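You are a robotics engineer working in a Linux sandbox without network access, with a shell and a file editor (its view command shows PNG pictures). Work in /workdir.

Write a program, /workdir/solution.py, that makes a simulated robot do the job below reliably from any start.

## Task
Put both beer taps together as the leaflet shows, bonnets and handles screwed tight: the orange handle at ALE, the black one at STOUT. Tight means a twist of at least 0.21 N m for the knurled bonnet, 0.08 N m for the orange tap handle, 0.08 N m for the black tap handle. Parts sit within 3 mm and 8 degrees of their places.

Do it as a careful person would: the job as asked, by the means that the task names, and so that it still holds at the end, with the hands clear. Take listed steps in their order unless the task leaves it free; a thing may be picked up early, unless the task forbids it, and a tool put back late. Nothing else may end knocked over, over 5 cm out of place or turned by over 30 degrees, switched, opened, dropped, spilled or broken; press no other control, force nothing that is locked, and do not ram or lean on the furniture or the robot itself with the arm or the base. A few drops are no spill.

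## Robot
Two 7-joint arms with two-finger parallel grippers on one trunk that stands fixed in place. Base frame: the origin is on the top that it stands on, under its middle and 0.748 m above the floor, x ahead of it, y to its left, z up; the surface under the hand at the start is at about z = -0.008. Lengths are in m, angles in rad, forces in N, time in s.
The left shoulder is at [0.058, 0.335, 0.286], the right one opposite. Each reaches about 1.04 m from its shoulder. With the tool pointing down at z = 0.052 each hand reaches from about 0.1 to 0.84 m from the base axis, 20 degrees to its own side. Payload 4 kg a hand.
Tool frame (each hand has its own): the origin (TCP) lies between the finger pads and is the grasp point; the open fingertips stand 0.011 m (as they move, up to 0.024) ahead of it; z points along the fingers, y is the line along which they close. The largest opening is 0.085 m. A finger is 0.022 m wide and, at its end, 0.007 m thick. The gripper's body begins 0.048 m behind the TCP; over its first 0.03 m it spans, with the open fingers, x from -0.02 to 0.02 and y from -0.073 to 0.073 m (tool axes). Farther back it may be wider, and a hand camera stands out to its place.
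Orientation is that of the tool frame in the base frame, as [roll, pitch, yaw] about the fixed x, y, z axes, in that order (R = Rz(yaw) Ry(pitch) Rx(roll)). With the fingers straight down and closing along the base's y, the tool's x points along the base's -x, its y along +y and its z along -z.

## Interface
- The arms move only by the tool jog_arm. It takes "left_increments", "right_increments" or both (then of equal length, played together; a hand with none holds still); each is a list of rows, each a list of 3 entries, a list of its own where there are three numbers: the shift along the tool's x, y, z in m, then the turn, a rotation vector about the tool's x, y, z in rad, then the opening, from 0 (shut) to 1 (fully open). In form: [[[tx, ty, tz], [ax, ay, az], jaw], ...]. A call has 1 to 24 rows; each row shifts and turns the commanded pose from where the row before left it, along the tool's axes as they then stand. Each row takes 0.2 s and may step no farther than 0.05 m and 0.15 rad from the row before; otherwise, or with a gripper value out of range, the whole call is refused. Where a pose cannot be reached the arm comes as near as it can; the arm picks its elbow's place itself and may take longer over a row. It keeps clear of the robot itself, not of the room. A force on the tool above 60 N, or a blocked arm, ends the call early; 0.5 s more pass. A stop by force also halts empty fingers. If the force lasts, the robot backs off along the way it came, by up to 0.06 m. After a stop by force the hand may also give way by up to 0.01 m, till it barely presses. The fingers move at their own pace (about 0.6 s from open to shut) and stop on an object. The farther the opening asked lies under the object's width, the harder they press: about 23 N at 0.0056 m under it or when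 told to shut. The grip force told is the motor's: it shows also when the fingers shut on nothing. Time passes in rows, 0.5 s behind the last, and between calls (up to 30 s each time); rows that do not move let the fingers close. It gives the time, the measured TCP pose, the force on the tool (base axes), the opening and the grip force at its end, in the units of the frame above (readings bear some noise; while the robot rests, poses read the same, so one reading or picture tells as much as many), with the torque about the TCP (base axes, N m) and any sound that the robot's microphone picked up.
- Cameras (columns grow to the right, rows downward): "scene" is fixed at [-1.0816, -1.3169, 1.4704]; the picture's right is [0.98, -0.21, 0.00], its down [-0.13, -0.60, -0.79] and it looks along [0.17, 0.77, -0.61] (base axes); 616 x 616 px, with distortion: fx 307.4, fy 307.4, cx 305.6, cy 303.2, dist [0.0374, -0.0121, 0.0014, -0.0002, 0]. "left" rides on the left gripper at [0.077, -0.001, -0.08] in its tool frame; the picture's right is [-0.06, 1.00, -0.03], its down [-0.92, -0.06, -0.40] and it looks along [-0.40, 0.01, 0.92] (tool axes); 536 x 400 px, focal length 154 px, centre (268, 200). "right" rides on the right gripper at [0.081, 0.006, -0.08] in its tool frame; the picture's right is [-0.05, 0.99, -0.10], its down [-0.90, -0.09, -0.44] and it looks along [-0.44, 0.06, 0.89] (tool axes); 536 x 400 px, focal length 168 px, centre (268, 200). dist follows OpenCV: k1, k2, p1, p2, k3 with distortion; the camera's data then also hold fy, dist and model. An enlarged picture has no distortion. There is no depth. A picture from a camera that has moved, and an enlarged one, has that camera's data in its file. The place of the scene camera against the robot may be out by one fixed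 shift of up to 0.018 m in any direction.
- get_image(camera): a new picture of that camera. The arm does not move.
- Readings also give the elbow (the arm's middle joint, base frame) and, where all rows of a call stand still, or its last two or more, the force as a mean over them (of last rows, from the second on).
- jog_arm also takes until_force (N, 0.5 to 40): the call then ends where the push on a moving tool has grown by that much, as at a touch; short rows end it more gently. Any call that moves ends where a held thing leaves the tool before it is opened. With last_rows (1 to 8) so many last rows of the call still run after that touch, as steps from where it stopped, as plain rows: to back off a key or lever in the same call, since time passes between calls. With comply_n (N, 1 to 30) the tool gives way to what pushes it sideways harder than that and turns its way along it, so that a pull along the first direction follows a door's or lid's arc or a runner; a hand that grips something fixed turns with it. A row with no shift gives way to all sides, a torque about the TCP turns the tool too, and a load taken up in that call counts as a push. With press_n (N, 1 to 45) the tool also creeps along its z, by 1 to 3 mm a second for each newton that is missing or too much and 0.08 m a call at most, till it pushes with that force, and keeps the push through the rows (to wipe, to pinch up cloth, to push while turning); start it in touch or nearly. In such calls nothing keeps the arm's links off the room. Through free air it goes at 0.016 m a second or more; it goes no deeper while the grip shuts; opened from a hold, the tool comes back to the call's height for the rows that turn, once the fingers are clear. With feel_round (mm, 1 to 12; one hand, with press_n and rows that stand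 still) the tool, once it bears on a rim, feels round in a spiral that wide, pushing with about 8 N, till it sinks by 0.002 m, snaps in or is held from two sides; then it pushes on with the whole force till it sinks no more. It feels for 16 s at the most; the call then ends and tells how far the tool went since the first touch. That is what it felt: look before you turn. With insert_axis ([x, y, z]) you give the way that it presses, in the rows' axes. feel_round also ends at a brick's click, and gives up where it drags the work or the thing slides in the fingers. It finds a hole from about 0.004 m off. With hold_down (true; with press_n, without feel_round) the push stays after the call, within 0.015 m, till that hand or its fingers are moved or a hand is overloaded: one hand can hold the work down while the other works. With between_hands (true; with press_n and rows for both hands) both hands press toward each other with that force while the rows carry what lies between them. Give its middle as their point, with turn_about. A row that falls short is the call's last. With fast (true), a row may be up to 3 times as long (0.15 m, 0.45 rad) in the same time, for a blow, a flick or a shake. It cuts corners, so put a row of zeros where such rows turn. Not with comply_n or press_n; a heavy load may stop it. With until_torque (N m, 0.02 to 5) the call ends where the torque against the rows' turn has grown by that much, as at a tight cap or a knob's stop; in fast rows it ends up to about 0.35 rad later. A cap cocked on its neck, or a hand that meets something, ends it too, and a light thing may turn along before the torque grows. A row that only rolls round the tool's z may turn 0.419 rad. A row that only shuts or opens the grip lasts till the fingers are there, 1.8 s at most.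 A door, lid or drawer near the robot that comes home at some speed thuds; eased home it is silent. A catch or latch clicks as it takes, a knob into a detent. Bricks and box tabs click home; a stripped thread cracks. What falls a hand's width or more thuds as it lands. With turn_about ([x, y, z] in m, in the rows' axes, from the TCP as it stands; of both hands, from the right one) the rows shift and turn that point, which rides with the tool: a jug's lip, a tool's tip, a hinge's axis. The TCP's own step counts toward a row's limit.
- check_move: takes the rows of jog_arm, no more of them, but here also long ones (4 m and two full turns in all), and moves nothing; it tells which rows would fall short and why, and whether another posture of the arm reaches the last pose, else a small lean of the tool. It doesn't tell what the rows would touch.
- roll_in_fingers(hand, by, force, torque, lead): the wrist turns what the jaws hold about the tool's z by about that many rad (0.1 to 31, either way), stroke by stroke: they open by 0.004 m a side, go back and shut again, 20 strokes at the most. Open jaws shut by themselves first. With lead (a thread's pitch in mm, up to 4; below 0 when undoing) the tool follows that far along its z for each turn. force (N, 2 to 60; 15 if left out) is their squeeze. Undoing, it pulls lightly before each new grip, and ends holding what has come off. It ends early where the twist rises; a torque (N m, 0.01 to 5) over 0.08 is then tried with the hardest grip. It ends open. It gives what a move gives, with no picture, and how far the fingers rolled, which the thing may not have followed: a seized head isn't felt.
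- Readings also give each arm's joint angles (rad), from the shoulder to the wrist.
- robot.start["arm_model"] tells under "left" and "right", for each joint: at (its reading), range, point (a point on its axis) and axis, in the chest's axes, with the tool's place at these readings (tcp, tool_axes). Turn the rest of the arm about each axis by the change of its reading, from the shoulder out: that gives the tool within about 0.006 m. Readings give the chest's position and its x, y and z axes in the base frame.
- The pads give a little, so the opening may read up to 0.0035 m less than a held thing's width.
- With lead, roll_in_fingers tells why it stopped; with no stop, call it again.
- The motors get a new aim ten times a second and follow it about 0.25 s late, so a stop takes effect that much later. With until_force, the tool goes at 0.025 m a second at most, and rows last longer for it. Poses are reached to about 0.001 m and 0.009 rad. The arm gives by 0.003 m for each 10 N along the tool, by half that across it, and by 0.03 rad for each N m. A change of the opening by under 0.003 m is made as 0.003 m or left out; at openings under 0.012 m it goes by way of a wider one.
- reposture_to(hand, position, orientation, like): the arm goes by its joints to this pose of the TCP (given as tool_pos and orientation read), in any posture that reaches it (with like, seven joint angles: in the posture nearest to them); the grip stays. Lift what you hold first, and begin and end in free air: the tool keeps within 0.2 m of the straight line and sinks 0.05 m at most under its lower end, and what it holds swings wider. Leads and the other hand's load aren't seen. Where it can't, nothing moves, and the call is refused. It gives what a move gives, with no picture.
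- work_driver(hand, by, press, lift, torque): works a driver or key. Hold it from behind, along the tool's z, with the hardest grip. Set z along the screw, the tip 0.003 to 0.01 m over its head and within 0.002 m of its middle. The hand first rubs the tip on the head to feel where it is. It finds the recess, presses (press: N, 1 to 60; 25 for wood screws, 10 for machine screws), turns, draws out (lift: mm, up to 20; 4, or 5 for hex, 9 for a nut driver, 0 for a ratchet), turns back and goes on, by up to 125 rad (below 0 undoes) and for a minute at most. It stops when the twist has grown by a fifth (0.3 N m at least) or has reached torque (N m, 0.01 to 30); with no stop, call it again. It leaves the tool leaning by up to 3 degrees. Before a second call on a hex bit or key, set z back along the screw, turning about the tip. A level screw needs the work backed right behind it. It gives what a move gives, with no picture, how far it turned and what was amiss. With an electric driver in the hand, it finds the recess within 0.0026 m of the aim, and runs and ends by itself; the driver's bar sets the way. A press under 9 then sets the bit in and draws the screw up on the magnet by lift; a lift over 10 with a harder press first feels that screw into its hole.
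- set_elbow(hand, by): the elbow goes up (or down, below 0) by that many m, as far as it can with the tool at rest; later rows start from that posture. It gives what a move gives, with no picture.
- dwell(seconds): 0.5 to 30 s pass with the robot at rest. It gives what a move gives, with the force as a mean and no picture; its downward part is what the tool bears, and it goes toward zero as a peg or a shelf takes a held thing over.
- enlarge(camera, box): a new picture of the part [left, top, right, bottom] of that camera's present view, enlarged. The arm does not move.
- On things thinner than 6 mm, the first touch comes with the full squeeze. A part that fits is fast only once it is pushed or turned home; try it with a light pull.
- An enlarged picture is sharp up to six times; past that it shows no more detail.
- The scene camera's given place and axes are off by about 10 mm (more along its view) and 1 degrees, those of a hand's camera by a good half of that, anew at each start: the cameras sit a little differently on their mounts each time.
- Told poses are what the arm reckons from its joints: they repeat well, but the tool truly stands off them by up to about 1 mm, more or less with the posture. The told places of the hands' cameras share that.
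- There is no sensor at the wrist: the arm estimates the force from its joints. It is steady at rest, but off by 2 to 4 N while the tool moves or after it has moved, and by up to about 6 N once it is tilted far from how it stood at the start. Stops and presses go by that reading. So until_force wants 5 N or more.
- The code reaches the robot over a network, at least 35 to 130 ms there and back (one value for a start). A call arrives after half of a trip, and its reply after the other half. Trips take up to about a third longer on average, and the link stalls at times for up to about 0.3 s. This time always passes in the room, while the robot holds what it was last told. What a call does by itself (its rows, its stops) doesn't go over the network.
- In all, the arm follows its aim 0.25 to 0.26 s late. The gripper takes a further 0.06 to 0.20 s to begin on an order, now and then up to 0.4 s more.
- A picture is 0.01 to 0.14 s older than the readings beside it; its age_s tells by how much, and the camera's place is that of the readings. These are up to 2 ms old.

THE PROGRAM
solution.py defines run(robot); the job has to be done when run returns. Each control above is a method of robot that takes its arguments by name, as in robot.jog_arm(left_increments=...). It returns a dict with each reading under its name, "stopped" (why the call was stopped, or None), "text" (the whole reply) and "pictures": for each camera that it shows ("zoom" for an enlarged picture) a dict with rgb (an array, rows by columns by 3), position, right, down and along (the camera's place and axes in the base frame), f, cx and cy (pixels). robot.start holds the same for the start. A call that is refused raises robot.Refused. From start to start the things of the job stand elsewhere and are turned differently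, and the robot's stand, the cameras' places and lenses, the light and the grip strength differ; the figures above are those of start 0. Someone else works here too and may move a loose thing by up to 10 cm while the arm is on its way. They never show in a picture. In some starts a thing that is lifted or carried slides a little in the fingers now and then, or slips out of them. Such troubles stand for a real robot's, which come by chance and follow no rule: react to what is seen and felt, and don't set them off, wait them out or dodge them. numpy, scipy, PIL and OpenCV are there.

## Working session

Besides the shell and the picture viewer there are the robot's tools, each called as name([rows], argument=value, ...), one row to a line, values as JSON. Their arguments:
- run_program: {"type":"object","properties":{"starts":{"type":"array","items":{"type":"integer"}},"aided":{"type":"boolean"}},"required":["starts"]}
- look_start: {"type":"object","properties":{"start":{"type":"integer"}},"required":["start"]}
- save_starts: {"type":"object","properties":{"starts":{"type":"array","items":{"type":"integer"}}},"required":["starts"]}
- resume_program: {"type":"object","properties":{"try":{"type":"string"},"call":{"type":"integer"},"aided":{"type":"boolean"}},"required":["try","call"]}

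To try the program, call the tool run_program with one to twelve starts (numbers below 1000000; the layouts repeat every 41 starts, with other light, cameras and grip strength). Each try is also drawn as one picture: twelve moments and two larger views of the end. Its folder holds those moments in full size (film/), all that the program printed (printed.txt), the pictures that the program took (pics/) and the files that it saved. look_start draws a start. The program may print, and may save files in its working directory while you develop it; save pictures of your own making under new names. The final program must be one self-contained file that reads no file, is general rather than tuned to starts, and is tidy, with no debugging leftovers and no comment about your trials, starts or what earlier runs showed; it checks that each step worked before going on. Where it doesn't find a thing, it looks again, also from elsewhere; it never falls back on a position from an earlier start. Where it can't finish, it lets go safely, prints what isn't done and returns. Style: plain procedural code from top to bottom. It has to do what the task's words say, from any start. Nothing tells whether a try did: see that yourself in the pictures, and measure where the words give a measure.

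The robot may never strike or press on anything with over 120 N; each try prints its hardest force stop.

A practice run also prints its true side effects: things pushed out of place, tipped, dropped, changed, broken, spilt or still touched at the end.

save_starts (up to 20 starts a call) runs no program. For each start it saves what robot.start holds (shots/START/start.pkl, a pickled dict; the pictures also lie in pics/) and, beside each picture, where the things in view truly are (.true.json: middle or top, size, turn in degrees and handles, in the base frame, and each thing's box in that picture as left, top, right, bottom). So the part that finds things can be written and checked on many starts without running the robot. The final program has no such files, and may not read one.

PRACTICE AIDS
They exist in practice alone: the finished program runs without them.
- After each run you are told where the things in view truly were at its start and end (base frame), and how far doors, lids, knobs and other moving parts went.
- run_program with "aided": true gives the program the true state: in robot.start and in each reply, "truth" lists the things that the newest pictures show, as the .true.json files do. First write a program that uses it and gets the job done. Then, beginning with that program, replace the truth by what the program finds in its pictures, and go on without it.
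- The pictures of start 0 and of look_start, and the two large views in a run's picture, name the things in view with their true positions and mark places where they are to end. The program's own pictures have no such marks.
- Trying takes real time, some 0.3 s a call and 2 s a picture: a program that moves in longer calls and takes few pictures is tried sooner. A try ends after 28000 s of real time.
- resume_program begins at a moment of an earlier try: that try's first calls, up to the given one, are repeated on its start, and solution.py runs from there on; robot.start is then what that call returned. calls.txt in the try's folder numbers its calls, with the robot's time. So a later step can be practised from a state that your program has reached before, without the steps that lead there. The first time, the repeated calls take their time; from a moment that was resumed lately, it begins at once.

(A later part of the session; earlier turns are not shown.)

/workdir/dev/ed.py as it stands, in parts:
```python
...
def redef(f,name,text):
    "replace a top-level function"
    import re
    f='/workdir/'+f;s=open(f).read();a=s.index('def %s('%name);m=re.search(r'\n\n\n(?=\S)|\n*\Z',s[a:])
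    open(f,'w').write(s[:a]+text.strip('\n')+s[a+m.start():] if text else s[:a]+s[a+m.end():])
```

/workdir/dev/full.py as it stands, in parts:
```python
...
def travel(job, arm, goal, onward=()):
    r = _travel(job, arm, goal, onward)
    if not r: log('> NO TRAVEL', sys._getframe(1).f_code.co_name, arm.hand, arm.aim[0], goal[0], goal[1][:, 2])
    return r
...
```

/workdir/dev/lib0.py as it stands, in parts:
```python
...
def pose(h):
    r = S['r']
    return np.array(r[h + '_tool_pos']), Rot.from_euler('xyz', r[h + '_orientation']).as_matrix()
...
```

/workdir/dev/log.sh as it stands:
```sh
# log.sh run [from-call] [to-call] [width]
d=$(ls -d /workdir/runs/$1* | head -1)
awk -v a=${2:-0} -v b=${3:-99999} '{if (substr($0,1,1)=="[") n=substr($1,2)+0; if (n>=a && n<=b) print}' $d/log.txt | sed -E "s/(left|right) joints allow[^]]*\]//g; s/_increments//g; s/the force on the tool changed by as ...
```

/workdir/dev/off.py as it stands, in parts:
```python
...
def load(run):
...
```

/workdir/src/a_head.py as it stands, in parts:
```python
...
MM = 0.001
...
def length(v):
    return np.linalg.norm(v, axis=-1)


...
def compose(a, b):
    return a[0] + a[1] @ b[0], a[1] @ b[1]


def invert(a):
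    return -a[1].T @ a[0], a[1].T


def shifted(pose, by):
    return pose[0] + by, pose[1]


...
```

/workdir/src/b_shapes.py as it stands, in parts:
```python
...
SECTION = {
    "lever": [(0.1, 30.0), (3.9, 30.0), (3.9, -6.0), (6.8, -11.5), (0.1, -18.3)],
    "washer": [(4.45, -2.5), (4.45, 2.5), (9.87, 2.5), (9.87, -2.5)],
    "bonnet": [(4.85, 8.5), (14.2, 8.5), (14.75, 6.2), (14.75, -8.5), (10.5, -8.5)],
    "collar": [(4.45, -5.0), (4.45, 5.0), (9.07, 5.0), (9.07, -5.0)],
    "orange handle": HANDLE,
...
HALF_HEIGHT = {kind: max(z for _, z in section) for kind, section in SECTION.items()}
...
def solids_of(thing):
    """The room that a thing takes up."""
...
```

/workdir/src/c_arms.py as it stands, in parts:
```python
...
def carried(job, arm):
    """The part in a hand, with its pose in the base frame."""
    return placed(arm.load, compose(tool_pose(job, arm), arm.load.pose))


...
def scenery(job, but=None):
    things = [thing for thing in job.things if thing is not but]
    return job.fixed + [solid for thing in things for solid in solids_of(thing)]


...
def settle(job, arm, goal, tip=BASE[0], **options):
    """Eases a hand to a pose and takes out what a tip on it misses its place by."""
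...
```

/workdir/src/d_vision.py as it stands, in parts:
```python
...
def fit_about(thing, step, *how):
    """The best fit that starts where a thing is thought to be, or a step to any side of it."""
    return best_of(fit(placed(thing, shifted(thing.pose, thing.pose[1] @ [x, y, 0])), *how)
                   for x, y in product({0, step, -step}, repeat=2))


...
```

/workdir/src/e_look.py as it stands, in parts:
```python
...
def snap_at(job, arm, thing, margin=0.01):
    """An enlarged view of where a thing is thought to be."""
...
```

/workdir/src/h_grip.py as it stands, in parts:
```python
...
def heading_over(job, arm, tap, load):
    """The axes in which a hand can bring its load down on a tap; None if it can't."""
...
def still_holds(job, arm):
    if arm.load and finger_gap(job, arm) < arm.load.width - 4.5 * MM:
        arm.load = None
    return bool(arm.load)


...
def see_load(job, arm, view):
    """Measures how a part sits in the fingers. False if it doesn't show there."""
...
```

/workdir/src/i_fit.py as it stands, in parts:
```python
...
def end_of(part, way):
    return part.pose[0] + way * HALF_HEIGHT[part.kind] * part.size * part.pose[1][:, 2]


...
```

```bash
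cd /workdir && cat src/h_grip.py; cat dev/full.py dev/build.sh dev/sum.sh
```

```text
# ---------------------------------------------------------------- taking hold

# Where a part can be held, best first: the height on its axis, its width there and how far
# the fingertips reach past that spot (mm), and the fingers' angle to the axis (degrees).
HANDLE_HOLDS = [(36, 26.5, 12, 0), (-12, 20.5, 7, 90), (0, 22.5, 7, 90), (-28, 19, 7, 90), (-42, 19, 7, 90)]
HOLDS = {
    "lever": [(12, 7.8, 8, 0), (25, 7.8, 5, 0), (7, 7.8, 3.5, 90), (-11.5, 13.6, 5, 90)],
    "washer": [(0, 19.7, 3, meeting) for meeting in (0, 180, 90)],
    "bonnet": [(0, 29.2, 4, meeting) for meeting in (0, 180, 90)],
    "collar": [(0, 18.1, 3.4, meeting) for meeting in (0, 180, 90)],
    "orange handle": HANDLE_HOLDS,
    "black handle": HANDLE_HOLDS,
}

# How high the middle of a part stands over the tap's neck once it is home, in mm.
HOME = {"lever": 3.7, "washer": 2.5, "bonnet": 0.8, "collar": 12.9, "orange handle": 72.5, "black handle": 72.5}
APPROACH = 0.055


def grips(part, pointing):
    """Ways to hold a part with the tool pointing about this way, each with a way to draw back."""
    place, axis = part.pose[0], part.pose[1][:, 2]
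    level = unit(np.cross(Z + 1e-6 * X, axis))
    frame = np.column_stack([np.cross(level, axis), level, axis])
    asides, shares = ((0, -7, 7), (1, 0.65, 0.3, 0)) if part.kind in RINGS else ((0,), (1, 0.7, 0.4))
    found = []
    for tilt, spin in product(range(-165, 181, 15), range(0, 360, 15)):
        axes = frame @ turn(np.radians(spin) * Z) @ DOWN @ turn(np.radians(tilt) * Y)
        lean = angle(axes[:, 2], pointing)
        ways = [-axes[:, 2], -pointing] if lean > 0.1 and part.kind not in BOARD_SEAT else [-pointing]
        for rank, (at, width, depth, meeting) in enumerate(HOLDS[part.kind]):
            askew = abs(abs(tilt) - meeting)
            if lean > 0.85 or askew > (0 if part.kind in HANDLES and not meeting else 45):
                continue
            for aside, share in product(asides, shares):
                spot = np.array([aside * MM, 0, fingertip(width * part.size) - share * depth * part.size])
                pose = place + at * part.size * axis - axes @ spot, axes
                cost = 0.3 * rank + askew / 20 + 2 * lean + abs(aside) / 8 + 2 * (1 - share)
                found += [Record(pose=pose, width=width * part.size, gap=width * part.size + play * MM,
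                                 way=way, cost=cost + (14 - play) / 10) for way in ways for play in (14, 7)]
    return found


def as_load(part, pose):
    """A part in the axes of the tool that holds it; a plain ring has its top toward the hand."""
    place, axes = compose(invert(pose), part.pose)
    if part.kind in ("washer", "collar") and axes[2, 2] > 0:
        axes = axes @ turn(np.pi * X)
    return placed(part, (place, axes))


def heading_over(job, arm, tap, load):
    """The axes in which a hand can bring its load down on a tap; None if it can't."""
    if angle(load.pose[1][:, 2], -Z) > (0.2 if load.kind in HANDLES else 0.85):
        return None
    headings = tap.pose[1] @ turn(np.radians(range(0, 360, 180 if load.kind == "lever" else 10))[:, None] * Z)
    place = tap.pose[0] + (HOME[load.kind] + 6) * job.size * Z
    places, axes = stacked([compose((place, heading), invert(load.pose)) for heading in headings])
    spare = np.minimum(slack(arm.hand, places, axes), slack(arm.hand, places + 0.07 * Z, axes))
    room = clearance(arm.hand, scenery(job) + job.keep_out, places, axes, 0.04)
    rolls = posture(arm.hand, places, axes)[0][:, 6]
    wanted = -2.6 if load.kind in TIGHT else np.clip(wrist_roll(job, arm), -1.5, 1.5)
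    cost = np.where((spare > 0.08) & (room > 2 * MM), np.abs(rolls - wanted) - 400 * np.minimum(room, 0.006), 99)
    return headings[cost.argmin()] if cost.min() < 99 else None


def free_grips(job, arm, part, pointing, solids):
    """The grips on a part that an arm can reach and that leave room for its hand, cheapest first."""
    options = grips(part, pointing)
    if not options:
        return
    places, axes = stacked([grip.pose for grip in options])
    hovers = places + APPROACH * np.array([grip.way for grip in options])
    spare = np.minimum(slack(arm.hand, places, axes), slack(arm.hand, hovers, axes))
    costs = np.array([grip.cost for grip in options]) + 3 * np.maximum(0.25 - spare, 0)
    costs += 0.02 * np.abs(posture(arm.hand, places, axes)[0][:, 6])
    for hand, (place, turned) in job.failed_grips:
        alike = np.sum(axes * turned, axis=(1, 2)) > 2.7
        costs += (hand == arm.hand) * (length(places - place) < 0.04) * (0.7 + 1.5 * alike)
    order = [k for k in np.argsort(costs, kind="stable") if spare[k] > 0.06]
    for first in range(0, len(order), 120):
        some, room = order[first:first + 120], {}
        for gap in {options[k].gap for k in some}:
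            same = [k for k in some if options[k].gap == gap]
            room.update(zip(same, clearance(arm.hand, solids, places[same], axes[same], gap)))
        yield from (Record(**{**vars(options[k]), "cost": costs[k]}) for k in some if room[k] > 0.7 * MM)


def best_grip(job, arm, part, tap=None, pointing=-Z):
    """The surest grip with a clear way to it; with a tap, one in which the part can go on that tap."""
    solids = scenery(job, part) + job.keep_out
    if job.arms[OTHER[arm.hand]].load:
        solids = obstacles(job, arm)
    backs = np.array([0.004, 0.012, 0.024, 0.038, APPROACH])[:, None]
    best = None
    for grip in free_grips(job, arm, part, pointing, solids):
        if best and grip.cost >= best.cost:
            break
        place, axes = grip.pose
        steps = np.vstack([backs * grip.way, APPROACH * grip.way + backs[2::2] * Z])
        room = clearance(arm.hand, solids, place + steps, np.array([axes] * len(steps)), grip.gap).min()
        if (room < MM or distance(job.fixed, part.pose[0] + steps[1:]).min() < 5 * MM
                or clearance(arm.hand, solids, *stacked([grip.pose]), grip.width + 1.5 * MM) < 0.7 * MM):
            continue
        eye = place + APPROACH * grip.way + axes @ arm.lens.pose[0]
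        grip.cost += 0.5 * max(4.5 - room / MM, 0) + 0.5 * hidden(solids, eye, part.pose[0][None])[0]
        if (not best or grip.cost < best.cost) and (
                not tap or heading_over(job, arm, tap, as_load(part, grip.pose)) is not None):
            best = grip
    return best


def still_holds(job, arm):
    if arm.load and finger_gap(job, arm) < arm.load.width - 4.5 * MM:
        arm.load = None
    return bool(arm.load)


def fit_load(part, view):
    """A held part fitted in its hand's view. It is taken to have slid or tipped only if that is plain."""
    place, axes = view.tool
    pad = place + 0.018 * axes[:, 2]
    across = abs(part.pose[1][:, 2] @ axes[:, 0]) > 0.8
    guesses = [(shifted(part.pose, -slide * Z), 3 * slide)
               for slide in np.arange(0, min(HALF_HEIGHT[part.kind] + 6, 28), 3) * MM]
    for tilt, aside in product((0, 0.15, -0.15, 0.3, -0.3), (0, 3, -3, 7, -7)):
        swung = pad + aside * MM * axes[:, 0], turn(tilt * axes[:, 1])
        guesses.append((compose(swung, shifted(part.pose, -pad)), 0.02 + 0.3 * abs(tilt) + 0.01 * abs(aside)))
    if across and part.kind == "lever":
        guesses += [((part.pose[0], part.pose[1] @ turn(spin * Z)), 0.02) for spin in np.arange(1, 8) * np.pi / 8]
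    freedom = [0.001, 0.001, 0.0006, 0.2 if across else 0.01, 0.05, 0.05, 0.004]
    fits = []
    for pose, doubt in guesses:
        found = fit(placed(part, pose), [view], 0.002, freedom, axes=axes)
        moved = length(found.pose[0] - pose[0])
        if not fits and found.score > 0.6 and moved < MM:
            return found
        fits.append((found.score - doubt - 12 * moved, found))
    return max(fits, key=lambda pair: pair[0])[1]


def see_load(job, arm, view):
    """Measures how a part sits in the fingers. False if it doesn't show there."""
    found = fit_load(carried(job, arm), view)
    if found.score < 0.34:
        return False
    arm.load.pose = compose(invert(tool_pose(job, arm)), found.pose)
    return True


def grasp(job, arm, part, grip):
    """Goes over a part, checks that it is still there, and shuts the fingers on it."""
    arm.gap = grip.gap
    hover = shifted(grip.pose, APPROACH * grip.way)
    job.failed_grips.append((arm.hand, grip.pose))
    if not travel(job, arm, hover, [grip.pose]):
        return False
    found = fit(part, [snap_at(job, arm, part)], 0.003, [0.003, 0.003, 0, 0.01, 0.01, 0.03, 0],
                obstacles(job, arm, part), grip.pose[1])
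    if found.seen < 0.4:
        found = part
    elif found.score < 0.65 * LEAST_SCORE[part.kind]:
        return False
    goal = shifted(grip.pose, found.pose[0] - part.pose[0])
    settle(job, arm, goal, until_force=8)
    if length(tool_pose(job, arm)[0] - goal[0]) < 2.5 * MM:
        set_gap(job, arm, 0)
        if -4.5 * MM < finger_gap(job, arm) - grip.width < 3 * MM:
            load = as_load(found, tool_pose(job, arm))
            place, axes = load.pose
            load.pose = place * [1, 0, 1], swing(axes[:, 2], unit(axes[:, 2] * [1, 0, 1])) @ axes
            load.width, arm.load = finger_gap(job, arm), load
            job.failed_grips.pop()
            return True
        set_gap(job, arm, grip.gap)
    move(job, arm, hover, 0.015)
    return False


def pick(job, arm, part, grip):
    if not grasp(job, arm, part, grip):
        return False
    forget(job, part)
    move(job, arm, shifted(arm.aim, APPROACH * grip.way), 0.007)
    return still_holds(job, arm) and see_load(job, arm, snap_at(job, arm, carried(job, arm)))


def let_go(job, arm, way=Z):
    """Opens the fingers and draws the hand back."""
    arm.load = None
    set_gap(job, arm, finger_gap(job, arm) + 0.012)
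    move(job, arm, shifted(arm.aim, 0.06 * way), 0.015)


def lay_down(job, arm):
    """Sets a hand's load on a free spot between the things on the table. A ring on edge is tipped flat."""
    anchors = np.array([thing.pose[0] for thing in job.things + [job.stand]] + [shoulder(hand) for hand in HANDS])
    spots = np.vstack([anchors + share * (anchor - anchors) for anchor in anchors for share in (0.25, 0.5)])
    spots[:, 2] = job.table + 0.01
    spots, rolls = np.repeat(spots, 5, axis=0), np.tile(np.linspace(-2, 2, 5), len(spots))
    tipped = turn(0.8 * Y * (arm.load.kind in RINGS and abs(arm.load.pose[1][2, 2]) < 0.6))
    middle, held = compose((BASE[0], tipped), arm.load.pose)
    hang = middle[2] + HALF_HEIGHT[arm.load.kind] * job.size * abs(held[2, 2])
    places = spots + (hang + 0.03) * Z
    axes = rolled(arm.hand, spots, np.tile(-Z, (len(spots), 1)), rolls) @ tipped
    cost = length(spots - arm.aim[0]) - 20 * distance(scenery(job), spots, 0.09)
    cost += 9 * (slack(arm.hand, places, axes) < 0.15) + 0.1 * np.abs(rolls - wrist_roll(job, arm))
    order = np.argsort(cost)[:300]
    room = clearance(arm.hand, obstacles(job, arm), places[order], axes[order], arm.load.width, arm.load)
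    for k in order[room > 0.015][:60:6]:
        if travel(job, arm, (places[k], axes[k])) or not still_holds(job, arm):
            break
    if still_holds(job, arm):
        move(job, arm, shifted(arm.aim, (job.table + hang - arm.aim[0][2]) * Z), 0.003, until_force=6)
    let_go(job, arm)


def hand_over(job, giver, tap):
    """Passes a part to the other hand, which takes it by its top."""
    taker = job.arms[OTHER[giver.hand]]
    axis = turn(SIDE[giver.hand] * angle(giver.load.pose[1][:, 2], -Z) / 2 * X) @ Z
    for spot in np.array([(0.33, 0, 0.38), (0.3, 0, 0.46), (0.36, 0, 0.52)]):
        poses = [compose((spot, swing(Z, axis) @ turn(spin * Z)), invert(giver.load.pose))
                 for spin in np.arange(36) * np.pi / 18]
        pose = min(poses, key=lambda pose: angle(pose[1][:, 2], axis * [1, 1, -1])
                   - 3 * min(slack(giver.hand, *pose), 0.2) + 0.05 * abs(posture(giver.hand, *pose)[0][6]))
        if not still_holds(job, giver):
            return False
        use(job, giver)
        if not travel(job, giver, pose) or not see_load(job, giver, snap_at(job, giver, carried(job, giver))):
            continue
        part = carried(job, giver)
        grip = best_grip(job, taker, part, tap, -axis)
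        if grip:
            wake(job, taker)
            if grasp(job, taker, part, grip):
                let_go(job, giver, -giver.aim[1][:, 2])
                use(job, taker)
                return still_holds(job, taker)
    return False


def tidy_up(job, arm):
    """After a mishap: puts down what is still in a hand and looks what lies where."""
    for holder in job.arms.values():
        if still_holds(job, holder):
            arm = holder
            use(job, arm)
            lay_down(job, arm)
    place = arm.aim[0]
    use(job, arm)
    look_near(job, arm, place)


def plan_pick(job, parts, tap):
    """The cheapest choice of part, arm and grip; None if there is no grip on any of the parts."""
    plans = []
    for part, arm in product(parts, job.arms.values()):
        passed_on = part.kind in (*HANDLES, "lever") and is_lying(part)
        passed_on |= part.kind == "bonnet" and part.pose[1][2, 2] < -0.7
        grip = best_grip(job, arm, part, None if passed_on else tap)
        if grip:
            far = length(part.pose[0] - shoulder(arm.hand))
            plans.append(Record(part=part, arm=arm, grip=grip, passed_on=passed_on,
                                cost=grip.cost + 0.3 * arm.parked + 8 * max(far - 0.55, 0)))
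    return min(plans, key=lambda plan: plan.cost, default=None)


def inspect(job, arm, part):
    """Measures a part closely. If it is gone, looks for it round about."""
    found = fit_part(job, part, close_views(job, arm, part, 0.45))
    if found.score < 0.8 * LEAST_SCORE[part.kind]:
        forget(job, part)
        job.empty_places.append(part.pose[0])
        look_near(job, arm, part.pose[0])
        return False
    place, axes = found.pose
    upright = np.sign(axes[2, 2]) * Z
    part.pose = place, swing(axes[:, 2], upright) @ axes if angle(axes[:, 2], upright) < 0.04 else axes
    return True


def take(job, parts, tap):
    """Picks up one of some parts after a close look. Gives the arm that holds it, if any."""
    plan = plan_pick(job, parts, tap)
    if not plan:
        return None
    use(job, plan.arm)
    plan = inspect(job, plan.arm, plan.part) and plan_pick(job, [plan.part], tap)
    if not plan:
        return None
    use(job, plan.arm)
    if pick(job, plan.arm, plan.part, plan.grip):
        if not (tap and plan.passed_on):
            return plan.arm
        if hand_over(job, plan.arm, tap):
            return job.arms[OTHER[plan.arm.hand]]
    if not among(plan.part, job.things):
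        tidy_up(job, plan.arm)
    return None


def ways_out(job, part, top):
    """The shifts along which a part can slide, those that end where it can be gripped first."""
    rest = Record(**vars(job))
    forget(rest, part)
    solids, body = scenery(rest), spine(part)[0] - MM * Z
    if part.kind in RINGS:
        body = part.pose[0] + circle(0.8 * RADIUS[part.kind] * part.size, 0, 8)[0] @ part.pose[1].T * [1, 1, 0]
    steps = np.linspace(0.1, 1, 10)[:, None]
    least = min(distance(solids, body).min() - 0.3 * MM, 0.5 * MM)
    shifts = [shift for far in (0.025, 0.05, 0.11) for shift in circle(far, 0, 12)[0]
              if distance(solids, body[:, None] + steps * shift).min() > least]
    column = top + np.array([0.01, 0.04, 0.07])[:, None] * Z
    shifts.sort(key=lambda shift: 0.2 * length(top + shift - job.stand.pose[0]) + length(shift)
                - 2 * distance(solids, body + shift, 0.02).min()
                - distance(solids + job.keep_out[1:], column + shift, 0.1).sum())
    yield from (shift for shift in shifts if plan_pick(rest, [placed(part, shifted(part.pose, shift))], None))
    yield from shifts[:12]


def drags(job, part):
    """Ways to drag a part under the shut fingertips, best first: (arm, pose, way in, shift)."""
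    if part.kind in RINGS:
        top = part.pose[0] + (RADIUS if is_lying(part) else HALF_HEIGHT)[part.kind] * part.size * Z
    else:
        at, width, _, _ = np.array(HOLDS[part.kind][2]) * part.size
        top = part.pose[0] + at * part.pose[1][:, 2] + width / 2 * Z
    axes = np.array([turn(lean * way) @ turn(spin * Z) @ DOWN for lean in (0, 0.25, 0.5, 0.75, 1)
                     for way in circle(1, 0, 12 if lean else 1)[0] for spin in np.arange(12) * np.pi / 6])
    tips = np.clip(-8 * axes[:, 2], -1, 1) * [0.01, 0.006, 0] + fingertip(0) * Z
    places = top - np.einsum("nij,nj->ni", axes, tips)
    arms = sorted(job.arms.values(), key=lambda arm: length(top - shoulder(arm.hand)))
    solids, steps = scenery(job, part) + job.keep_out[:2], np.linspace(0.2, 1, 5)
    for shift in ways_out(job, part, top):
        for arm, ways in product(arms, (0 * places + Z, -axes[..., 2])):
            free = np.arange(len(axes))
            for offset in [0 * ways] + [step * by for step in steps for by in (APPROACH * ways, shift + 0 * ways)]:
                moved = places[free] + offset[free], axes[free]
                if len(free):
                    roomy = clearance(arm.hand, solids, *moved, 0) > 1.5 * MM
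                    free = free[roomy & (slack(arm.hand, *moved) > 0.08)]
            yield from ((arm, (places[k], axes[k]), ways[k], shift) for k in free[:1])


def drag_out(job, part, attempt):
    """Drags a part that can't be gripped where it lies into the open. False if there is no way to."""
    for arm, pose, way, shift in islice(drags(job, part), attempt % 3, 8):
        use(job, arm)
        arm.gap = 0
        if travel(job, arm, shifted(pose, APPROACH * way), [pose, shifted(pose, shift)]):
            if not move(job, arm, shifted(pose, 0.005 * way), 0.008, until_force=8):
                move(job, arm, shifted(pose, -0.004 * Z), 0.001, until_force=6)
                down = dict(press_n=7, insert_axis=(-Z @ arm.aim[1]).tolist())
                jog(job, arm, [arm.aim] * 4 + straight(arm.aim, shifted(arm.aim, shift), 0.005), **down)
            move(job, arm, shifted(arm.aim, 0.025 * way), 0.008)
            look_near(job, arm, part.pose[0] + shift)
            return True
    return False


def set_aside(job, parts):
    """Moves the first of some parts that can be gripped, and looks at the spot it has left."""
    for part in parts:
        arm = take(job, [part], None)
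        if arm:
            tidy_up(job, arm)
            look_near(job, arm, part.pose[0])
            return True
    return False


def free_up(job, part, tap, attempt):
    """Makes room round a part that can't be gripped as it should: moves it, or what lies next to it."""
    arm = min(job.arms.values(), key=lambda arm: abs(length(part.pose[0] - shoulder(arm.hand)) - 0.35))
    use(job, arm)
    if not inspect(job, arm, part) or plan_pick(job, [part], tap):
        return
    if plan_pick(job, [part], None) or not drag_out(job, part, attempt):
        apart = [(distance(solids_of(other), part.pose[0], 0.06), other) for other in loose_parts(job)]
        set_aside(job, [other for far, other in sorted(apart, key=lambda pair: pair[0]) if far < 0.06])


def fetch(job, tap, kind, attempt):
    """Gets a part into a hand that can fit it on a tap. Gives that arm, if any."""
    job.wanted = kind
    if not loose_parts(job, [kind]):
        look_everywhere(job, (0.05, -0.05, 0.0)[attempt % 3])
    for handle in HANDLES:
        if attempt and not loose_parts(job, [kind]) and handle not in job.looked_under:
            if set_aside(job, loose_parts(job, [handle])):
                job.looked_under.append(handle)
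    parts = loose_parts(job, [kind])
    if parts and not plan_pick(job, parts, tap):
        free_up(job, parts[attempt % len(parts)], tap, attempt)
    return take(job, loose_parts(job, [kind]), tap)


def brief(x):
    if isinstance(x, Record):
        if hasattr(x, 'arms'): return ''
        if hasattr(x, 'hand'): return x.hand
        if hasattr(x, 'parts'): return x.name
        if hasattr(x, 'kind'): return '<' + show(x) + '>'
        if hasattr(x, 'way'): return '<grip p %s z %s gap %.0f cost %.2f>' % ((x.pose[0] * 1000).round(0), x.pose[1][:, 2].round(2), x.gap * 1000, getattr(x, 'cost', 0))
        if hasattr(x, 'grip'): return '%s %s %s' % (x.arm.hand, brief(x.part), brief(x.grip))
        return ''
    if isinstance(x, list): return '[%d]' % len(x)
    return str(x).replace('\n', '')
def traced(name, after=None, args=True):
    f = globals()[name]
    def g(*a, **k):
        r = f(*a, **k)
        log('>', name, ' '.join(brief(x) for x in a) if args else '', '->', brief(r), after(r, *a) if after else '')
        return r
    globals()[name] = g
_fit = fit
def fit(*a, **k):
    r = _fit(*a, **k)
    who = sys._getframe(1).f_code.co_name
    if who in ('grasp', 'line_up', 'see_load'):
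        ax = a[1][0].tool[1]
        log('   fit', who, r.kind, 'moved', ((r.pose[0] - a[0].pose[0]) @ ax * 1000).round(1), 'turn', np.degrees(np.cross(a[0].pose[1][:, 2], r.pose[1][:, 2]) @ ax).round(1), 'score %.2f seen %.2f' % (r.score, r.seen))
    return r
def the_map(job): return ''.join('\n      ' + show(t) for t in job.things)
traced('plan_pick', args=False); traced('inspect'); traced('grasp', args=False); traced('pick', args=False); traced('hand_over'); traced('lay_down'); traced('tidy_up'); traced('set_aside'); traced('drag_out')
traced('put_on');traced('fit_load', lambda r, p, v: 'moved %s turn %.0f' % (((r.pose[0] - p.pose[0]) @ v.tool[1] * 1000).round(1), np.degrees(angle(r.pose[1][:, 2], p.pose[1][:, 2]))) + (' SLID' if length(r.pose[0] - p.pose[0]) > 0.002 or r.score < 0.45 else ''), args=False); traced('find_slot', lambda r, job, arm, tap: arm.load and '%.1f' % (1000 * rise(tap, carried(job, arm))))
traced('line_up', lambda r, job, arm, tap, aside: arm.load and (brief(arm.load), 'rise %.1f' % (1000 * rise(tap, carried(job, arm)))))
traced('see_on_tap', lambda r, job, arm, tap, kind: r and 'rise %.1f off %s' % (1000 * rise(tap, r), ((r.pose[0] - tap.pose[0])[:2] * 1000).round(1)))
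traced('tighten', lambda *a: _borne()); traced('roll_part', lambda r, job, *a: job.reading.get('fingers rolled')); traced('calibrate_camera', lambda r, *a: r and r.misfit, args=False); traced('find_parts', lambda r, job, st: the_map(job))
_travel = travel
def travel(job, arm, goal, onward=()):
    r = _travel(job, arm, goal, onward)
    if not r: log('> NO TRAVEL', sys._getframe(1).f_code.co_name, arm.hand, arm.aim[0], goal[0], goal[1][:, 2])
    return r
_jog = jog
BORNE = []
def jog(job, arm, poses, **k):
    m, f = job.reading[arm.hand + '_moment'][2], job.reading[arm.hand + '_gripper_force']
    r = _jog(job, arm, poses, **k)
    if sys._getframe(1).f_code.co_name == 'roll' and arm.gap and f > 5: BORNE.append(round(m - job.reading[arm.hand + '_moment'][2], 2)); SPY.grip = f
    if r and 'as was asked' not in r: log('> STOP', sys._getframe(1).f_code.co_name, sys._getframe(2).f_code.co_name, r)
    return r
def _borne(*a):
    o = '%s grip %.0f' % (BORNE, getattr(SPY, 'grip', 0)); BORNE.clear(); return o
_install = install
def install(job, tap, kind):
    if kind in tap.parts: return True
    checkpoint(job, 'INSTALL %s %s' % (tap.name, kind))
    return _install(job, tap, kind)
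_fetch = fetch
def fetch(job, tap, kind, attempt):
    if attempt > globals().get('MAX_ATTEMPT', 9): raise RuntimeError('too many attempts')
    return _fetch(job, tap, kind, attempt)
def test(job):
    if job.taps or learn_bench(job): assemble(job)
    stand_clear(job); report(job)
#!/bin/sh
# sh dev/build.sh [dev files...] -> solution.py
cd /workdir
cat src/*.py "$@" > solution.py
python3 -c "import ast;ast.parse(open('/workdir/solution.py').read())" && wc -l solution.py
# sum.sh RUN : anomalies of all starts of a run
for d in /workdir/runs/$1*; do b=$(basename $d); echo "== $b $(tail -1 $d/log.txt)"
sh /workdir/dev/log.sh $b 0 99999 ${2:-170} | grep -E "INSTALL|SLID|DROP|False|NO TRAVEL|STOP|Error|REFUSED|tighten|see_on_tap.*None|plan_pick -> None|lay_down|drag_out|set_aside|sound|heard|thud|crack|line_up.*[12]\.\]? .*->" | grep -v "pick -> False\|NO TRAVEL line_up\|put_on.*False\|raise Runtime" | uniq | awk '/INSTALL/{h=$5" "$6; next} /tighten/{sub(/.*-> [-0-9.e]*/,""); gsub(/0\./,"."); gsub(/, /," "); t=t $0; next} {if (h) print "  #" h; h=""; print} END{print t}'
done
```

```bash
cd /workdir/dev && cat qline.py off.py ed.py mpics.py; cat spy.py
```

```text
from off import *
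import re
R=[os.path.basename(d) for a in sys.argv[2:] for d in sorted(glob.glob('/workdir/runs/%s*'%a))]
def cases(r):
    V=Views(r);L=open(rundir(r)+'/log.txt').read().split('\n')
    for i,l in enumerate(L):
        m=re.match(r'\[(\d+) .*CHECKPOINT (\d+) INSTALL (\w+) (.*)',l)
        if m: job=state(r,int(m[2]));tap=[t for t in job.taps if t.name==m[3]][0];kind=m[4].strip();n=0
        if 'fit line_up' in l:
            c=int(l[1:].split()[0]);m=re.search(r'p \[(.*?)\] z \[(.*?)\]',([x for x in L[i:i+12] if '> line_up' in x]+[''])[0])
            if not m: continue
            p,z=[np.array(x.split(),float) for x in m.groups()];n+=1
            v=V.at(c)
            if n<3: yield job,tap,Record(kind=kind,size=job.size,pose=compose(v.tool,(p*MM,swing(Z,unit(z))))),v,n
if __name__=='__main__':
  out=[]
  for r in R[int(sys.argv[1])::2]:
    for job,tap,load,v,n in cases(r):
        d={}
        for k,t in (tap.parts or {'neck':tap}).items():
            f=fit_about(t,0.002,[v],0.002,[0.002,0.002,0,0.004,0.004,0,0],scenery(job,t)+solids_of(load))
            top=end_of(f,1) if k=='lever' else f.pose[0]
            d[k]=(f.score,f.seen,(((top-tap.pose[0])*[1,1,0])@v.tool[1])[:2]*1000)
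        out.append((r,v.call,load.kind,n,d))
  pickle.dump(out,open('/tmp/ql%s.pkl'%sys.argv[1],'wb'))
import glob,pickle,time,sys,os,json
for f in sorted(glob.glob('/workdir/src/*.py')): exec(compile(open(f).read(),f,'exec'))
np.set_printoptions(precision=4,suppress=True,linewidth=170)
def load(run):
    d=pickle.load(open(f'{run}/data.pkl','rb'))
    files=[f for f in sorted(glob.glob(f'{run}/pics/*.png')) if '/000_' not in f]
    assert len(files)==len(d['pics'])
    lens={};views=[]
    for f,c in zip(files,d['pics']):
        c['rgb']=cv2.imread(f)[...,::-1].copy();h=c['hand']
        if h not in lens:
            t=compose(invert((c['p'],c['R'])),(c['position'],np.column_stack([c[k] for k in('right','down','along')])))
            lens[h]=Record(told=t,pose=t)
        v=make_view(c,lens[h],[]);v.tag=c['tag'];v.hand=h;views.append(v)
    return d,lens,views
def draw(view,things,half=None,out=260,solids=[],dots=True):
    P=[]
    for t in things:
        e=edges_near(view,t,0.001,solids)
        if e: P.append(np.c_[e.pixels,pull(e,0.25*MM)[1]])
    if not P: return None
    P=np.vstack(P);c=(P[:,:2].min(0)+P[:,:2].max(0))/2
    half=half or np.ptp(P[:,:2],axis=0).max()*0.65+6
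    k=out/2/half
    im=cv2.warpAffine(view.rgb[...,::-1],np.array([[k,0,out/2-k*c[0]],[0,k,out/2-k*c[1]]]),(out,out),flags=cv2.INTER_CUBIC)
    im=(255*(im/255.)**0.7).astype(np.uint8)
    if dots:
      for u,v,w in P:
        x,y=int(round(out/2+k*(u-c[0]))),int(round(out/2+k*(v-c[1])))
        if 0<=x<out-1 and 0<=y<out-1: im[y:y+2,x:x+2]=(255,255,0) if w>0.25 else (255,0,255)
    return im
def mosaic(ims,cols,name='v.png'):
    ims=[i for i in ims if i is not None]
    while len(ims)%cols: ims.append(0*ims[0])
    cv2.imwrite('/workdir/'+name,np.vstack([np.hstack(ims[i:i+cols]) for i in range(0,len(ims),cols)]))
def calib_all(d,lens,views):
    L,a=d['label'];out={}
    for h in HANDS:
        V=[v for v in views if v.hand==h and v.tag=='calib']
        t=Record(kind='label',pose=(L,turn(Z*a)),size=MM)
        for it in range(2):
            S=[]
            for v in V:
                u=fit(t,[v],0.012 if it==0 else 0.003,[.01,.01,.01,0,0,.1,0])
                u=fit(u,[v],0.002,[.01,.01,.01,0.02,0.02,.1,0]);S.append((v,u))
            t=calibrate(lens[h],S)
        out[h]=t
    return out
def plane(v,o,ex,ey,x0,x1,y0,y1,res,grid=5):
    "picture of the plane o+x*ex+y*ey (mm), y up"
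    xs=np.arange(x0,x1,res);ys=np.arange(y1,y0,-res)
    P=o+(xs[None,:,None]*ex+ys[:,None,None]*ey)*MM
    im=cv2.remap(v.rgb[...,::-1],project(v,P).astype(np.float32),None,cv2.INTER_CUBIC)
    im=(255*(im/255.)**0.6).astype(np.uint8)
    if grid:
      for x in range(int(np.ceil(x0/grid))*grid,int(x1),grid):
        for y in range(int(np.ceil(y0/grid))*grid,int(y1),grid):
            p=(int(round((x-x0)/res)),int(round((y1-y)/res)))
            cv2.circle(im,p,1,(255,255,0),-1)
            if x-grid<x0 and y%(2*grid)==0: cv2.putText(im,str(y),p,0,.35,(255,255,0))
            if y-grid<y0 and x%(2*grid)==0: cv2.putText(im,str(x),p,0,.35,(255,255,0))
    return im
def rundir(n):
    n=str(n)
    return glob.glob(f'/workdir/runs/{n}' if '_' in n else f'/workdir/runs/{int(n):03d}_*')[0]
class Views:
    def __init__(s,n):
        s.d=rundir(n);s.V=pickle.load(open(s.d+'/views.pkl','rb'))
        s.files=sorted([f for f in glob.glob(s.d+'/pics/*.png') if '/000_' not in f],key=lambda f:int(os.path.basename(f).split('_')[0]))[-len(s.V):]
        s.calls=[v['call'] for v in s.V]
    def __len__(s): return len(s.V)
    def __getitem__(s,i):
        d=s.V[i];rgb=cv2.imread(s.files[i])[...,::-1].copy();eye=compose(d['tool'],d['lens'].told)
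        v=make_view(dict(rgb=rgb,f=d['f'],cx=d['centre'][0]+.5,cy=d['centre'][1]+.5,position=eye[0],right=eye[1][:,0],down=eye[1][:,1],along=eye[1][:,2]),d['lens'],d['blockers'])
        v.call=d['call'];v.truth=d.get('truth');return v
    def at(s,c): return s[s.calls.index(c)]
def state(n,c=None):
    fs=glob.glob(rundir(n)+'/state*.pkl')
    f=max(fs,key=lambda f:int(f.split('state')[-1][:-4])) if c is None else rundir(n)+f'/state{c}.pkl'
    return pickle.load(open(f,'rb'))
def show(t):
    a = t.pose[1]
    return '%s p %s z %s yaw %.1f size %.3f score %.2f seen %.1f' % (t.kind, (t.pose[0] * 1000).round(1), a[:, 2].round(3), np.degrees(np.arctan2(a[1, 0], a[0, 0])), t.size * 1000, getattr(t, 'score', 0), getattr(t, 'seen', 0))
def truth(s):
    T={}
    for f in glob.glob(f'/workdir/shots/{s}/pics/*.true.json'):
        j=json.load(open(f));j=j if isinstance(j,list) else j.get('things',j)
        for t in j: T[(t['name'],tuple(t['centre']))]=t
    return list(T.values())
RUNS=[os.path.basename(d) for d in sorted(glob.glob('/workdir/runs/02[23]_*'),key=lambda d:int(d.split('start')[-1]))]
def dataset(run):
    V=Views(run);job=state(run)
    T={}
    for v in V.V:
        for t in v['truth'] or []: T[t['name'],tuple(t['centre'])]=t
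    return V,job,list(T.values())
def recal(V,job):
    out=[]
    for k,arm in enumerate(job.arms.values()):
        lens=[d['lens'] for d in V.V if np.allclose(d['lens'].told[0],arm.lens.told[0])][0]
        mine=[d['call'] for d in V.V if d['lens'] is lens and job.stations[0][-1]<d['call']<job.stations[1+3*k][0]]
        views=[V.at(c) for c in mine];lens.pose=lens.told;seen=job.labels[0]
        for reach in (0.014, 0.014, 0.004):
            rough = [fit(seen, [view], reach, [0.01, 0.01, 0.01, 0, 0, 0.1, 0]) for view in views]
            S = [(view, fit(guess, [view], 0.002, [0.01, 0.01, 0.01, 0.02, 0.02, 0.1, 0])) for view, guess in zip(views, rough)]
            S = [(view, found) for view, found in S if found.score > 0.72]
            seen = calibrate(lens, S)
        seen.n=len(S);out.append(seen)
    return out
def crop(v,p,r,out=160,text=''):
    c=project(v,np.array(p));h=r*v.f/length(eye_of(v)[0]-p);k=out/2/h
    if not in_picture(v,c): return None
    im=cv2.warpAffine(v.rgb[...,::-1],np.array([[k,0,out/2-k*c[0]],[0,k,out/2-k*c[1]]]),(out,out),flags=cv2.INTER_CUBIC)
    im=(255*(im/255.)**0.7).astype(np.uint8);im[out//2-1:out//2+1,out//2-1:out//2+1]=(255,0,255)
    cv2.putText(im,text or str(v.call),(3,12),0,.45,(0,255,255));return im
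def first_survey(r):
    c=min(int(f.split('state')[-1][:-4]) for f in glob.glob(rundir(r)+'/state*.pkl'));job=state(r,c);V=Views(r)
    st=[];idx=[i for i,d in enumerate(V.V) if d['call']<=c]
    for i in idx:
        if st and V.calls[i]==V.calls[st[-1][-1]]+1: st[-1].append(i)
        else: st.append([i])
    job.empty_places=[]
    return job,[[V[i] for i in s] for s in st if len(s)==4]
def sub(f,a,b,n=1):
    f='/workdir/'+f;s=open(f).read(); assert a in s,(f,a); open(f,'w').write(s.replace(a,b,n))
def redef(f,name,text):
    "replace a top-level function"
    import re
    f='/workdir/'+f;s=open(f).read();a=s.index('def %s('%name);m=re.search(r'\n\n\n(?=\S)|\n*\Z',s[a:])
    open(f,'w').write(s[:a]+text.strip('\n')+s[a+m.start():] if text else s[:a]+s[a+m.end():])
# mpics.py cols scale run:call,call,a-b ...
from off import *
cols,sc=int(sys.argv[1]),float(sys.argv[2]);ims=[]
for arg in sys.argv[3:]:
    r,cs=arg.split(':');V=Views(r)
    for a in cs.split(','):
        lo,hi=(a.split('-')*2)[:2]
        for c in [c for c in V.calls if int(lo)<=c<=int(hi)]:
            im=cv2.imread(V.files[V.calls.index(c)])[::-1,::-1]
            im=cv2.resize((255*(im/255.)**0.7).astype(np.uint8),(int(536*sc),int(400*sc)),interpolation=cv2.INTER_AREA)
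            cv2.putText(im,r.split('start')[-1]+':'+str(c),(3,12),0,0.45,(0,255,255),1);ims.append(im)
mosaic(ims,cols)


# ================= development harness
import pickle, time, traceback, sys
np.set_printoptions(precision=4, suppress=True, linewidth=200)
SPY = Record(calls=0, file=None, truth={}, views=[], job=None, t0=time.process_time(), clock=0)
def log(*a):
    if SPY.file is None: SPY.file = open('log.txt', 'w')
    SPY.file.write('[%d %.0f cpu%.0f] ' % (SPY.calls, SPY.clock, time.process_time() - SPY.t0) + ' '.join(str(x) for x in a) + '\n'); SPY.file.flush()
class Spy:
    def __init__(s, robot): s.r = robot; s.start = robot.start; s.Refused = robot.Refused
    def __getattr__(s, name):
        def call(**kw):
            SPY.calls += 1
            short = {k: (len(v) if 'increments' in k else np.round(v, 3).tolist() if isinstance(v, (list, float)) else v) for k, v in kw.items()}
            try: r = getattr(s.r, name)(**kw)
            except s.Refused as e:
                log('  REFUSED', name, short, e); raise
            SPY.clock = r.get('clock', SPY.clock)
            if 'truth' in r: SPY.last_truth = r['truth']
            if name == 'check_move':
                if 'fall short' in r['text']: log('  check', r['text'][:260].replace('\n', ' '))
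            elif name not in ('enlarge', 'get_image'):
                h = kw.get('hand') or ('left' if 'left_increments' in kw else 'right')
                extra = [l for l in r['text'].split('\n') if l and not l.startswith(('left', 'right', 'chest', 'clock'))]
                log('  .', name, short, 'p', r[h + '_tool_pos'], 'F', r[h + '_wrist_force'], 'M', r[h + '_moment'], 'gap', r[h + '_finger_gap'], r[h + '_gripper_force'], 'el%.0f' % (100 * length(posture(h, np.array(r[h + '_tool_pos']), Rotation.from_euler('xyz', r[h + '_orientation']).as_matrix())[1] - r[h + '_elbow'])), '|', ' '.join(extra)[:400])
            return r
        return call
_make_view = make_view
def make_view(picture, lens, blockers):
    v = _make_view(picture, lens, blockers); v.call = SPY.calls
    SPY.views.append(dict(call=SPY.calls, f=v.f, centre=v.centre, tool=v.tool, lens=lens, blockers=blockers, truth=getattr(SPY, 'last_truth', None)))
    return v
def checkpoint(job, name=''):
    def strip(x, memo):
        if id(x) in memo: return memo[id(x)]
        if isinstance(x, Record):
            y = memo[id(x)] = Record()
            for k, v in vars(x).items():
                if k not in ('robot', 'image', 'rgb', 'first_views'): setattr(y, k, strip(v, memo))
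            return y
        if isinstance(x, (list, tuple)): return type(x)(strip(v, memo) for v in x)
        if isinstance(x, dict): return {k: strip(v, memo) for k, v in x.items() if k != 'pictures'}
        return x
    pickle.dump(strip(job, {}), open('state%d.pkl' % SPY.calls, 'wb')); log('CHECKPOINT', SPY.calls, name)
def show(t):
    a = t.pose[1]
    return '%s p %s z %s yaw %.1f size %.3f score %.2f seen %.1f' % (t.kind, (t.pose[0] * 1000).round(1), a[:, 2].round(3), np.degrees(np.arctan2(a[1, 0], a[0, 0])), t.size * 1000, getattr(t, 'score', 0), getattr(t, 'seen', 0))
def truths(*names):
    return [(t['name'], t['centre'], t.get('yaw'), t.get('tilt')) for t in getattr(SPY, 'last_truth', []) if any(n in t['name'] for n in names)]
_run = run
def run(robot):
    robot = Spy(robot)
    try:
        if 'STATE' in globals():
            import base64
            import zlib
            STATE_CALL, job = min([(c, pickle.loads(zlib.decompress(base64.b64decode(s)))) for c, s in STATE], key=lambda p: sum(length(np.subtract(p[1].reading[h + '_tool_pos'], robot.start[h + '_tool_pos'])) for h in HANDS))
            job.robot = robot; vars(job).setdefault('empty_places', []); SPY.calls = STATE_CALL
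        else:
            job = new_job(robot); SPY.views.clear()
        SPY.job = job
        test(job)
    except Exception:
        log(traceback.format_exc()); print(traceback.format_exc().splitlines()[-1])
    pickle.dump(SPY.views, open('views.pkl', 'wb'))
    if SPY.job: checkpoint(SPY.job, 'end')
```

```bash
cd /workdir/dev && cat > /tmp/e.py <<'EOF'
import sys; sys.path.insert(0,'/workdir/dev')
from ed import *
redef('src/i_fit.py','line_up','''
def top_of(thing):
    return end_of(thing, 1) if thing.kind in SECTION else thing.pose[0]


def see_mouth(job, arm, tap, view):
    """The top of a tap's neck or stem, as it shows in a view beside the hand's load."""
    guides = [tap.parts[kind] for kind in ("lever", "bonnet") if kind in tap.parts] or [tap]
    mouth, shifts = top_of(guides[0]), []
    for guide in guides:
        found = fit_about(guide, 2 * MM, [view], 0.002, [0.002, 0.002, 0, 0.004, 0.004, 0, 0],
                          scenery(job, guide) + solids_of(carried(job, arm)))
        shift = (top_of(found) - mouth) * [1, 1, 0]
        if found.score > 0.33 and length(shift) < 4.5 * MM:
            shifts.append(shift)
    return mouth + np.mean(shifts or [0], axis=0)


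def line_up(job, arm, tap, aside):
    """Holds a part's lower end just over the neck or stem, by a picture that shows both."""
    def over(mouth, height):
        middle = mouth + (height + HALF_HEIGHT[arm.load.kind] * job.size) * Z
        return compose((middle, heading), invert(arm.load.pose))

    top, heading = top_of(tap.parts.get("lever", tap)), heading_over(job, arm, tap, arm.load)
    if heading is None or not travel(job, arm, over(top, 0.035), [over(top, 0)]):
        return False
    view = snap_at(job, arm, carried(job, arm), 0.03)
    if not still_holds(job, arm) or not see_load(job, arm, view):
        return False
    goal = over(see_mouth(job, arm, tap, view), 0.003)
    settle(job, arm, shifted(goal, goal[1] @ aside * [1, 1, 0]), end_of(arm.load, -1))
    return still_holds(job, arm)
''')
EOF
python3 /tmp/e.py; cd /workdir; sh dev/log.sh 039_start12 320 345 200; sh dev/log.sh 039_start13 345 368 200
```

```text
[320 471] . {left: 2} p [0.2289, -0.1995, 0.023] F [-0.3, 0.0, -1.3] M [0.11, -0.19, 0.11] gap 0.0423 0.1 el7 | 
[321 472] . {left: 2} p [0.2286, -0.1997, 0.0229] F [-0.1, 0.0, -0.2] M [0.08, -0.08, 0.14] gap 0.0288 23.0 el7 | 
[321 472] > grasp -> True 
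[322 475] . {left: 9} p [0.2285, -0.1995, 0.0785] F [-0.4, 0.6, -2.0] M [0.11, -0.24, -0.18] gap 0.0288 23.0 el7 | 
[323 475] > fit_load -> <bonnet p [ 228.2 -199.9 58.3] z [-0.002 -0. 1. ] score 0.66 seen 0.8> moved [-0.2 0.3 0.6] turn 1
[323 475] > pick -> True 
[324 476] . set_elbow {hand: left, by: 0.1} p [0.2284, -0.1996, 0.0783] F [-0.8, 1.5, -0.3] M [-0.03, -0.33, -0.03] gap 0.0288 22.8 el4 | 
[326 482] . {left: 24} p [0.2788, 0.0704, 0.1688] F [-1.3, -0.5, -0.7] M [0.08, -0.32, 0.12] gap 0.0288 22.7 el5 | 
[327 484] . {left: 6} p [0.2848, 0.103, 0.1774] F [-1.5, -1.1, -1.4] M [0.29, -0.49, 0.14] gap 0.0285 23.2 el5 | 
[328 484] > fit_load -> <bonnet p [285.2 103.3 154.1] z [-0.009 0.015 1. ] score 0.66 seen 0.8> moved [-0.1 -0. 3.2] turn 1 SLID
[328 484] fit line_up lever moved [-0.4 2.2 0. ] turn [0.1 0. 0. ] score 0.33 seen 0.40
[329 487] . {left: 5} p [0.286, 0.1026, 0.1484] F [0.1, 0.4, 0.0] M [0.1, -0.1, 0.34] gap 0.0285 22.7 el6 | 
[330 488] . {left: 2} p [0.286, 0.1025, 0.1487] F [0.2, 0.4, 0.0] M [0.1, -0.07, 0.34] gap 0.0285 22.9 el6 | 
[331 489] . {left: 2} p [0.285, 0.1028, 0.1497] F [0.5, 0.5, -1.1] M [0.1, -0.07, 0.25] gap 0.0285 23.0 el6 | 
[332 490] . {left: 2} p [0.286, 0.1027, 0.1481] F [-0.2, 0.4, -1.3] M [0.07, -0.18, 0.28] gap 0.0285 22.5 el6 | 
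[332 490] > line_up left ALE [0. 0. 0.] -> True (<bonnet p [ 0.1 0.3 23.3] z [ 0.022 -0. -1. ] score 0.67 seen 1.0>, rise 42.0)
[333 492] . {left: 23, until_force: 6} p [0.2862, 0.1033, 0.1343] F [0.1, 0.4, 0.0] M [0.02, -0.12, 0.18] gap 0.0285 22.9 el6 | stopped in row 9 (left hand): TOUCH
[334 494] . {left: 2} p [0.2862, 0.1033, 0.1342] F [0.0, 0.5, -0.3] M [0.03, -0.12, 0.17] gap 0.0408 0.0 el6 | 
[335 496] . {left: 6} p [0.286, 0.1044, 0.1951] F [-0.4, -0.6, -1.4] M [0.28, -0.11, -0.01] gap 0.0408 0.1 el4 | 
[335 496] > put_on left ALE -> True 
[337 498] . {left: 8} p [0.3809, 0.086, 0.184] F [-1.5, 1.0, -0.2] M [0.0, -0.28, 0.11] gap 0.0408 0.1 el6 | 
[339 500] . set_elbow {hand: left, by: 0.1} p [0.381, 0.0855, 0.1844] F [-0.7, 1.6, 0.3] M [0.0, -0.18, 0.08] gap 0.0408 0.0 el3 | 
[341 502] . {left: 9} p [0.2015, 0.087, 0.1841] F [0.1, 0.1, 1.1] M [0.17, -0.06, 0.13] gap 0.0408 0.1 el1 | 
[342 502] > see_on_tap left ALE bonnet -> None None
[344 505] . {left: 6} p [0.1882, 0.0943, 0.2279] F [0.0, -0.6, -0.1] M [0.23, -0.15, -0.01] gap 0.0408 0.1 el1 | 
[345 463] . {right: 2} p [0.3431, -0.3083, 0.0366] F [1.3, -1.2, 1.6] M [-0.08, 0.13, 0.03] gap 0.0413 0.1 el5 | 
[346 464] . {right: 2} p [0.3432, -0.3089, 0.036] F [1.1, -1.2, 1.7] M [0.0, 0.18, -0.03] gap 0.0413 0.0 el5 | 
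[347 465] . {right: 2} p [0.3433, -0.3089, 0.0361] F [1.1, -1.2, 1.7] M [-0.01, 0.16, -0.03] gap 0.0413 0.1 el5 | 
[348 466] . {right: 2} p [0.3433, -0.3089, 0.036] F [1.2, -1.0, 1.7] M [0.0, 0.19, -0.03] gap 0.0275 28.3 el5 | 
[348 466] > grasp -> True 
[349 468] . {right: 9} p [0.343, -0.3091, 0.0918] F [0.3, -1.6, -0.5] M [0.28, -0.03, -0.16] gap 0.0275 29.3 el6 | 
[350 468] > fit_load -> <bonnet p [ 343.2 -307.2 72.7] z [ 0.004 -0. 1. ] score 0.42 seen 0.8> moved [ 0.5 -1.8 -0.2] turn 0 SLID
[350 468] > pick -> True 
[351 471] . set_elbow {hand: right, by: 0.1} p [0.3431, -0.3092, 0.0917] F [0.7, -2.0, -0.1] M [0.39, -0.02, -0.15] gap 0.0275 29.7 el2 | 
[353 477] . {right: 24} p [0.376, -0.0178, 0.1497] F [-0.2, -1.7, 0.4] M [0.4, -0.09, -0.05] gap 0.0275 28.6 el9 | 
[354 479] . {right: 11} p [0.3048, 0.0125, 0.1697] F [0.6, -2.0, -1.2] M [0.58, 0.14, -0.02] gap 0.0275 28.9 el13 | 
[355 479] > fit_load -> <bonnet p [305.5 10.5 150.5] z [ 0.007 -0.011 1. ] score 0.69 seen 0.8> moved [ 0.1 -0.3 0.1] turn 1
[355 479] fit line_up lever moved [ 0.5 -1. 0. ] turn [ 0. -0. -0.] score 0.14 seen 0.48
[356 481] . {right: 5} p [0.3047, 0.0129, 0.1377] F [-0.2, -1.1, -0.3] M [0.3, -0.04, 0.07] gap 0.0275 28.8 el13 | 
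[356 481] > line_up right ALE [0. 0. 0.] -> True (<bonnet p [ 0.3 -2.1 19.2] z [-0.001 -0.013 -1. ] score 0.63 seen 1.0>, rise 42.1)
[357 484] . {right: 23, until_force: 6} p [0.3051, 0.0129, 0.1231] F [-0.3, -0.7, 2.5] M [0.13, -0.02, 0.16] gap 0.0275 29.2 el13 | stopped in row 10 (right hand): TOUCH
[358 485] . {right: 2} p [0.305, 0.0129, 0.123] F [-0.1, -0.7, 1.9] M [0.14, -0.02, 0.16] gap 0.0397 0.0 el13 | 
[359 487] . {right: 5} p [0.3047, 0.0125, 0.1827] F [0.2, -0.1, 0.8] M [0.06, 0.1, -0.25] gap 0.0397 0.1 el13 | 
[359 487] > put_on right ALE -> True 
[360 489] . set_elbow {hand: right, by: 0.1} p [0.3046, 0.0124, 0.1828] F [0.8, -0.5, 1.1] M [-0.13, 0.05, -0.08] gap 0.0397 0.0 el1 | 
[362 491] . {right: 7} p [0.2756, 0.1072, 0.1826] F [0.0, -1.9, 1.2] M [0.23, -0.09, -0.07] gap 0.0397 0.1 el1 | 
[365 497] . {right: 22} p [0.4047, -0.0132, 0.1828] F [-0.7, -1.2, 0.1] M [0.27, 0.2, 0.38] gap 0.0397 0.1 el6 | 
[366 497] > see_on_tap right ALE bonnet -> None None
[367 499] . set_elbow {hand: right, by: 0.1} p [0.4048, -0.0132, 0.1828] F [-1.1, -0.8, -0.3] M [-0.04, -0.1, -0.01] gap 0.0397 0.1 el4 | 
```

```bash
cd /workdir/dev && python3 mpics.py 3 0.75 039_start12:338,342 039_start13:363,366,753,756
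```

```text
(no output)
```

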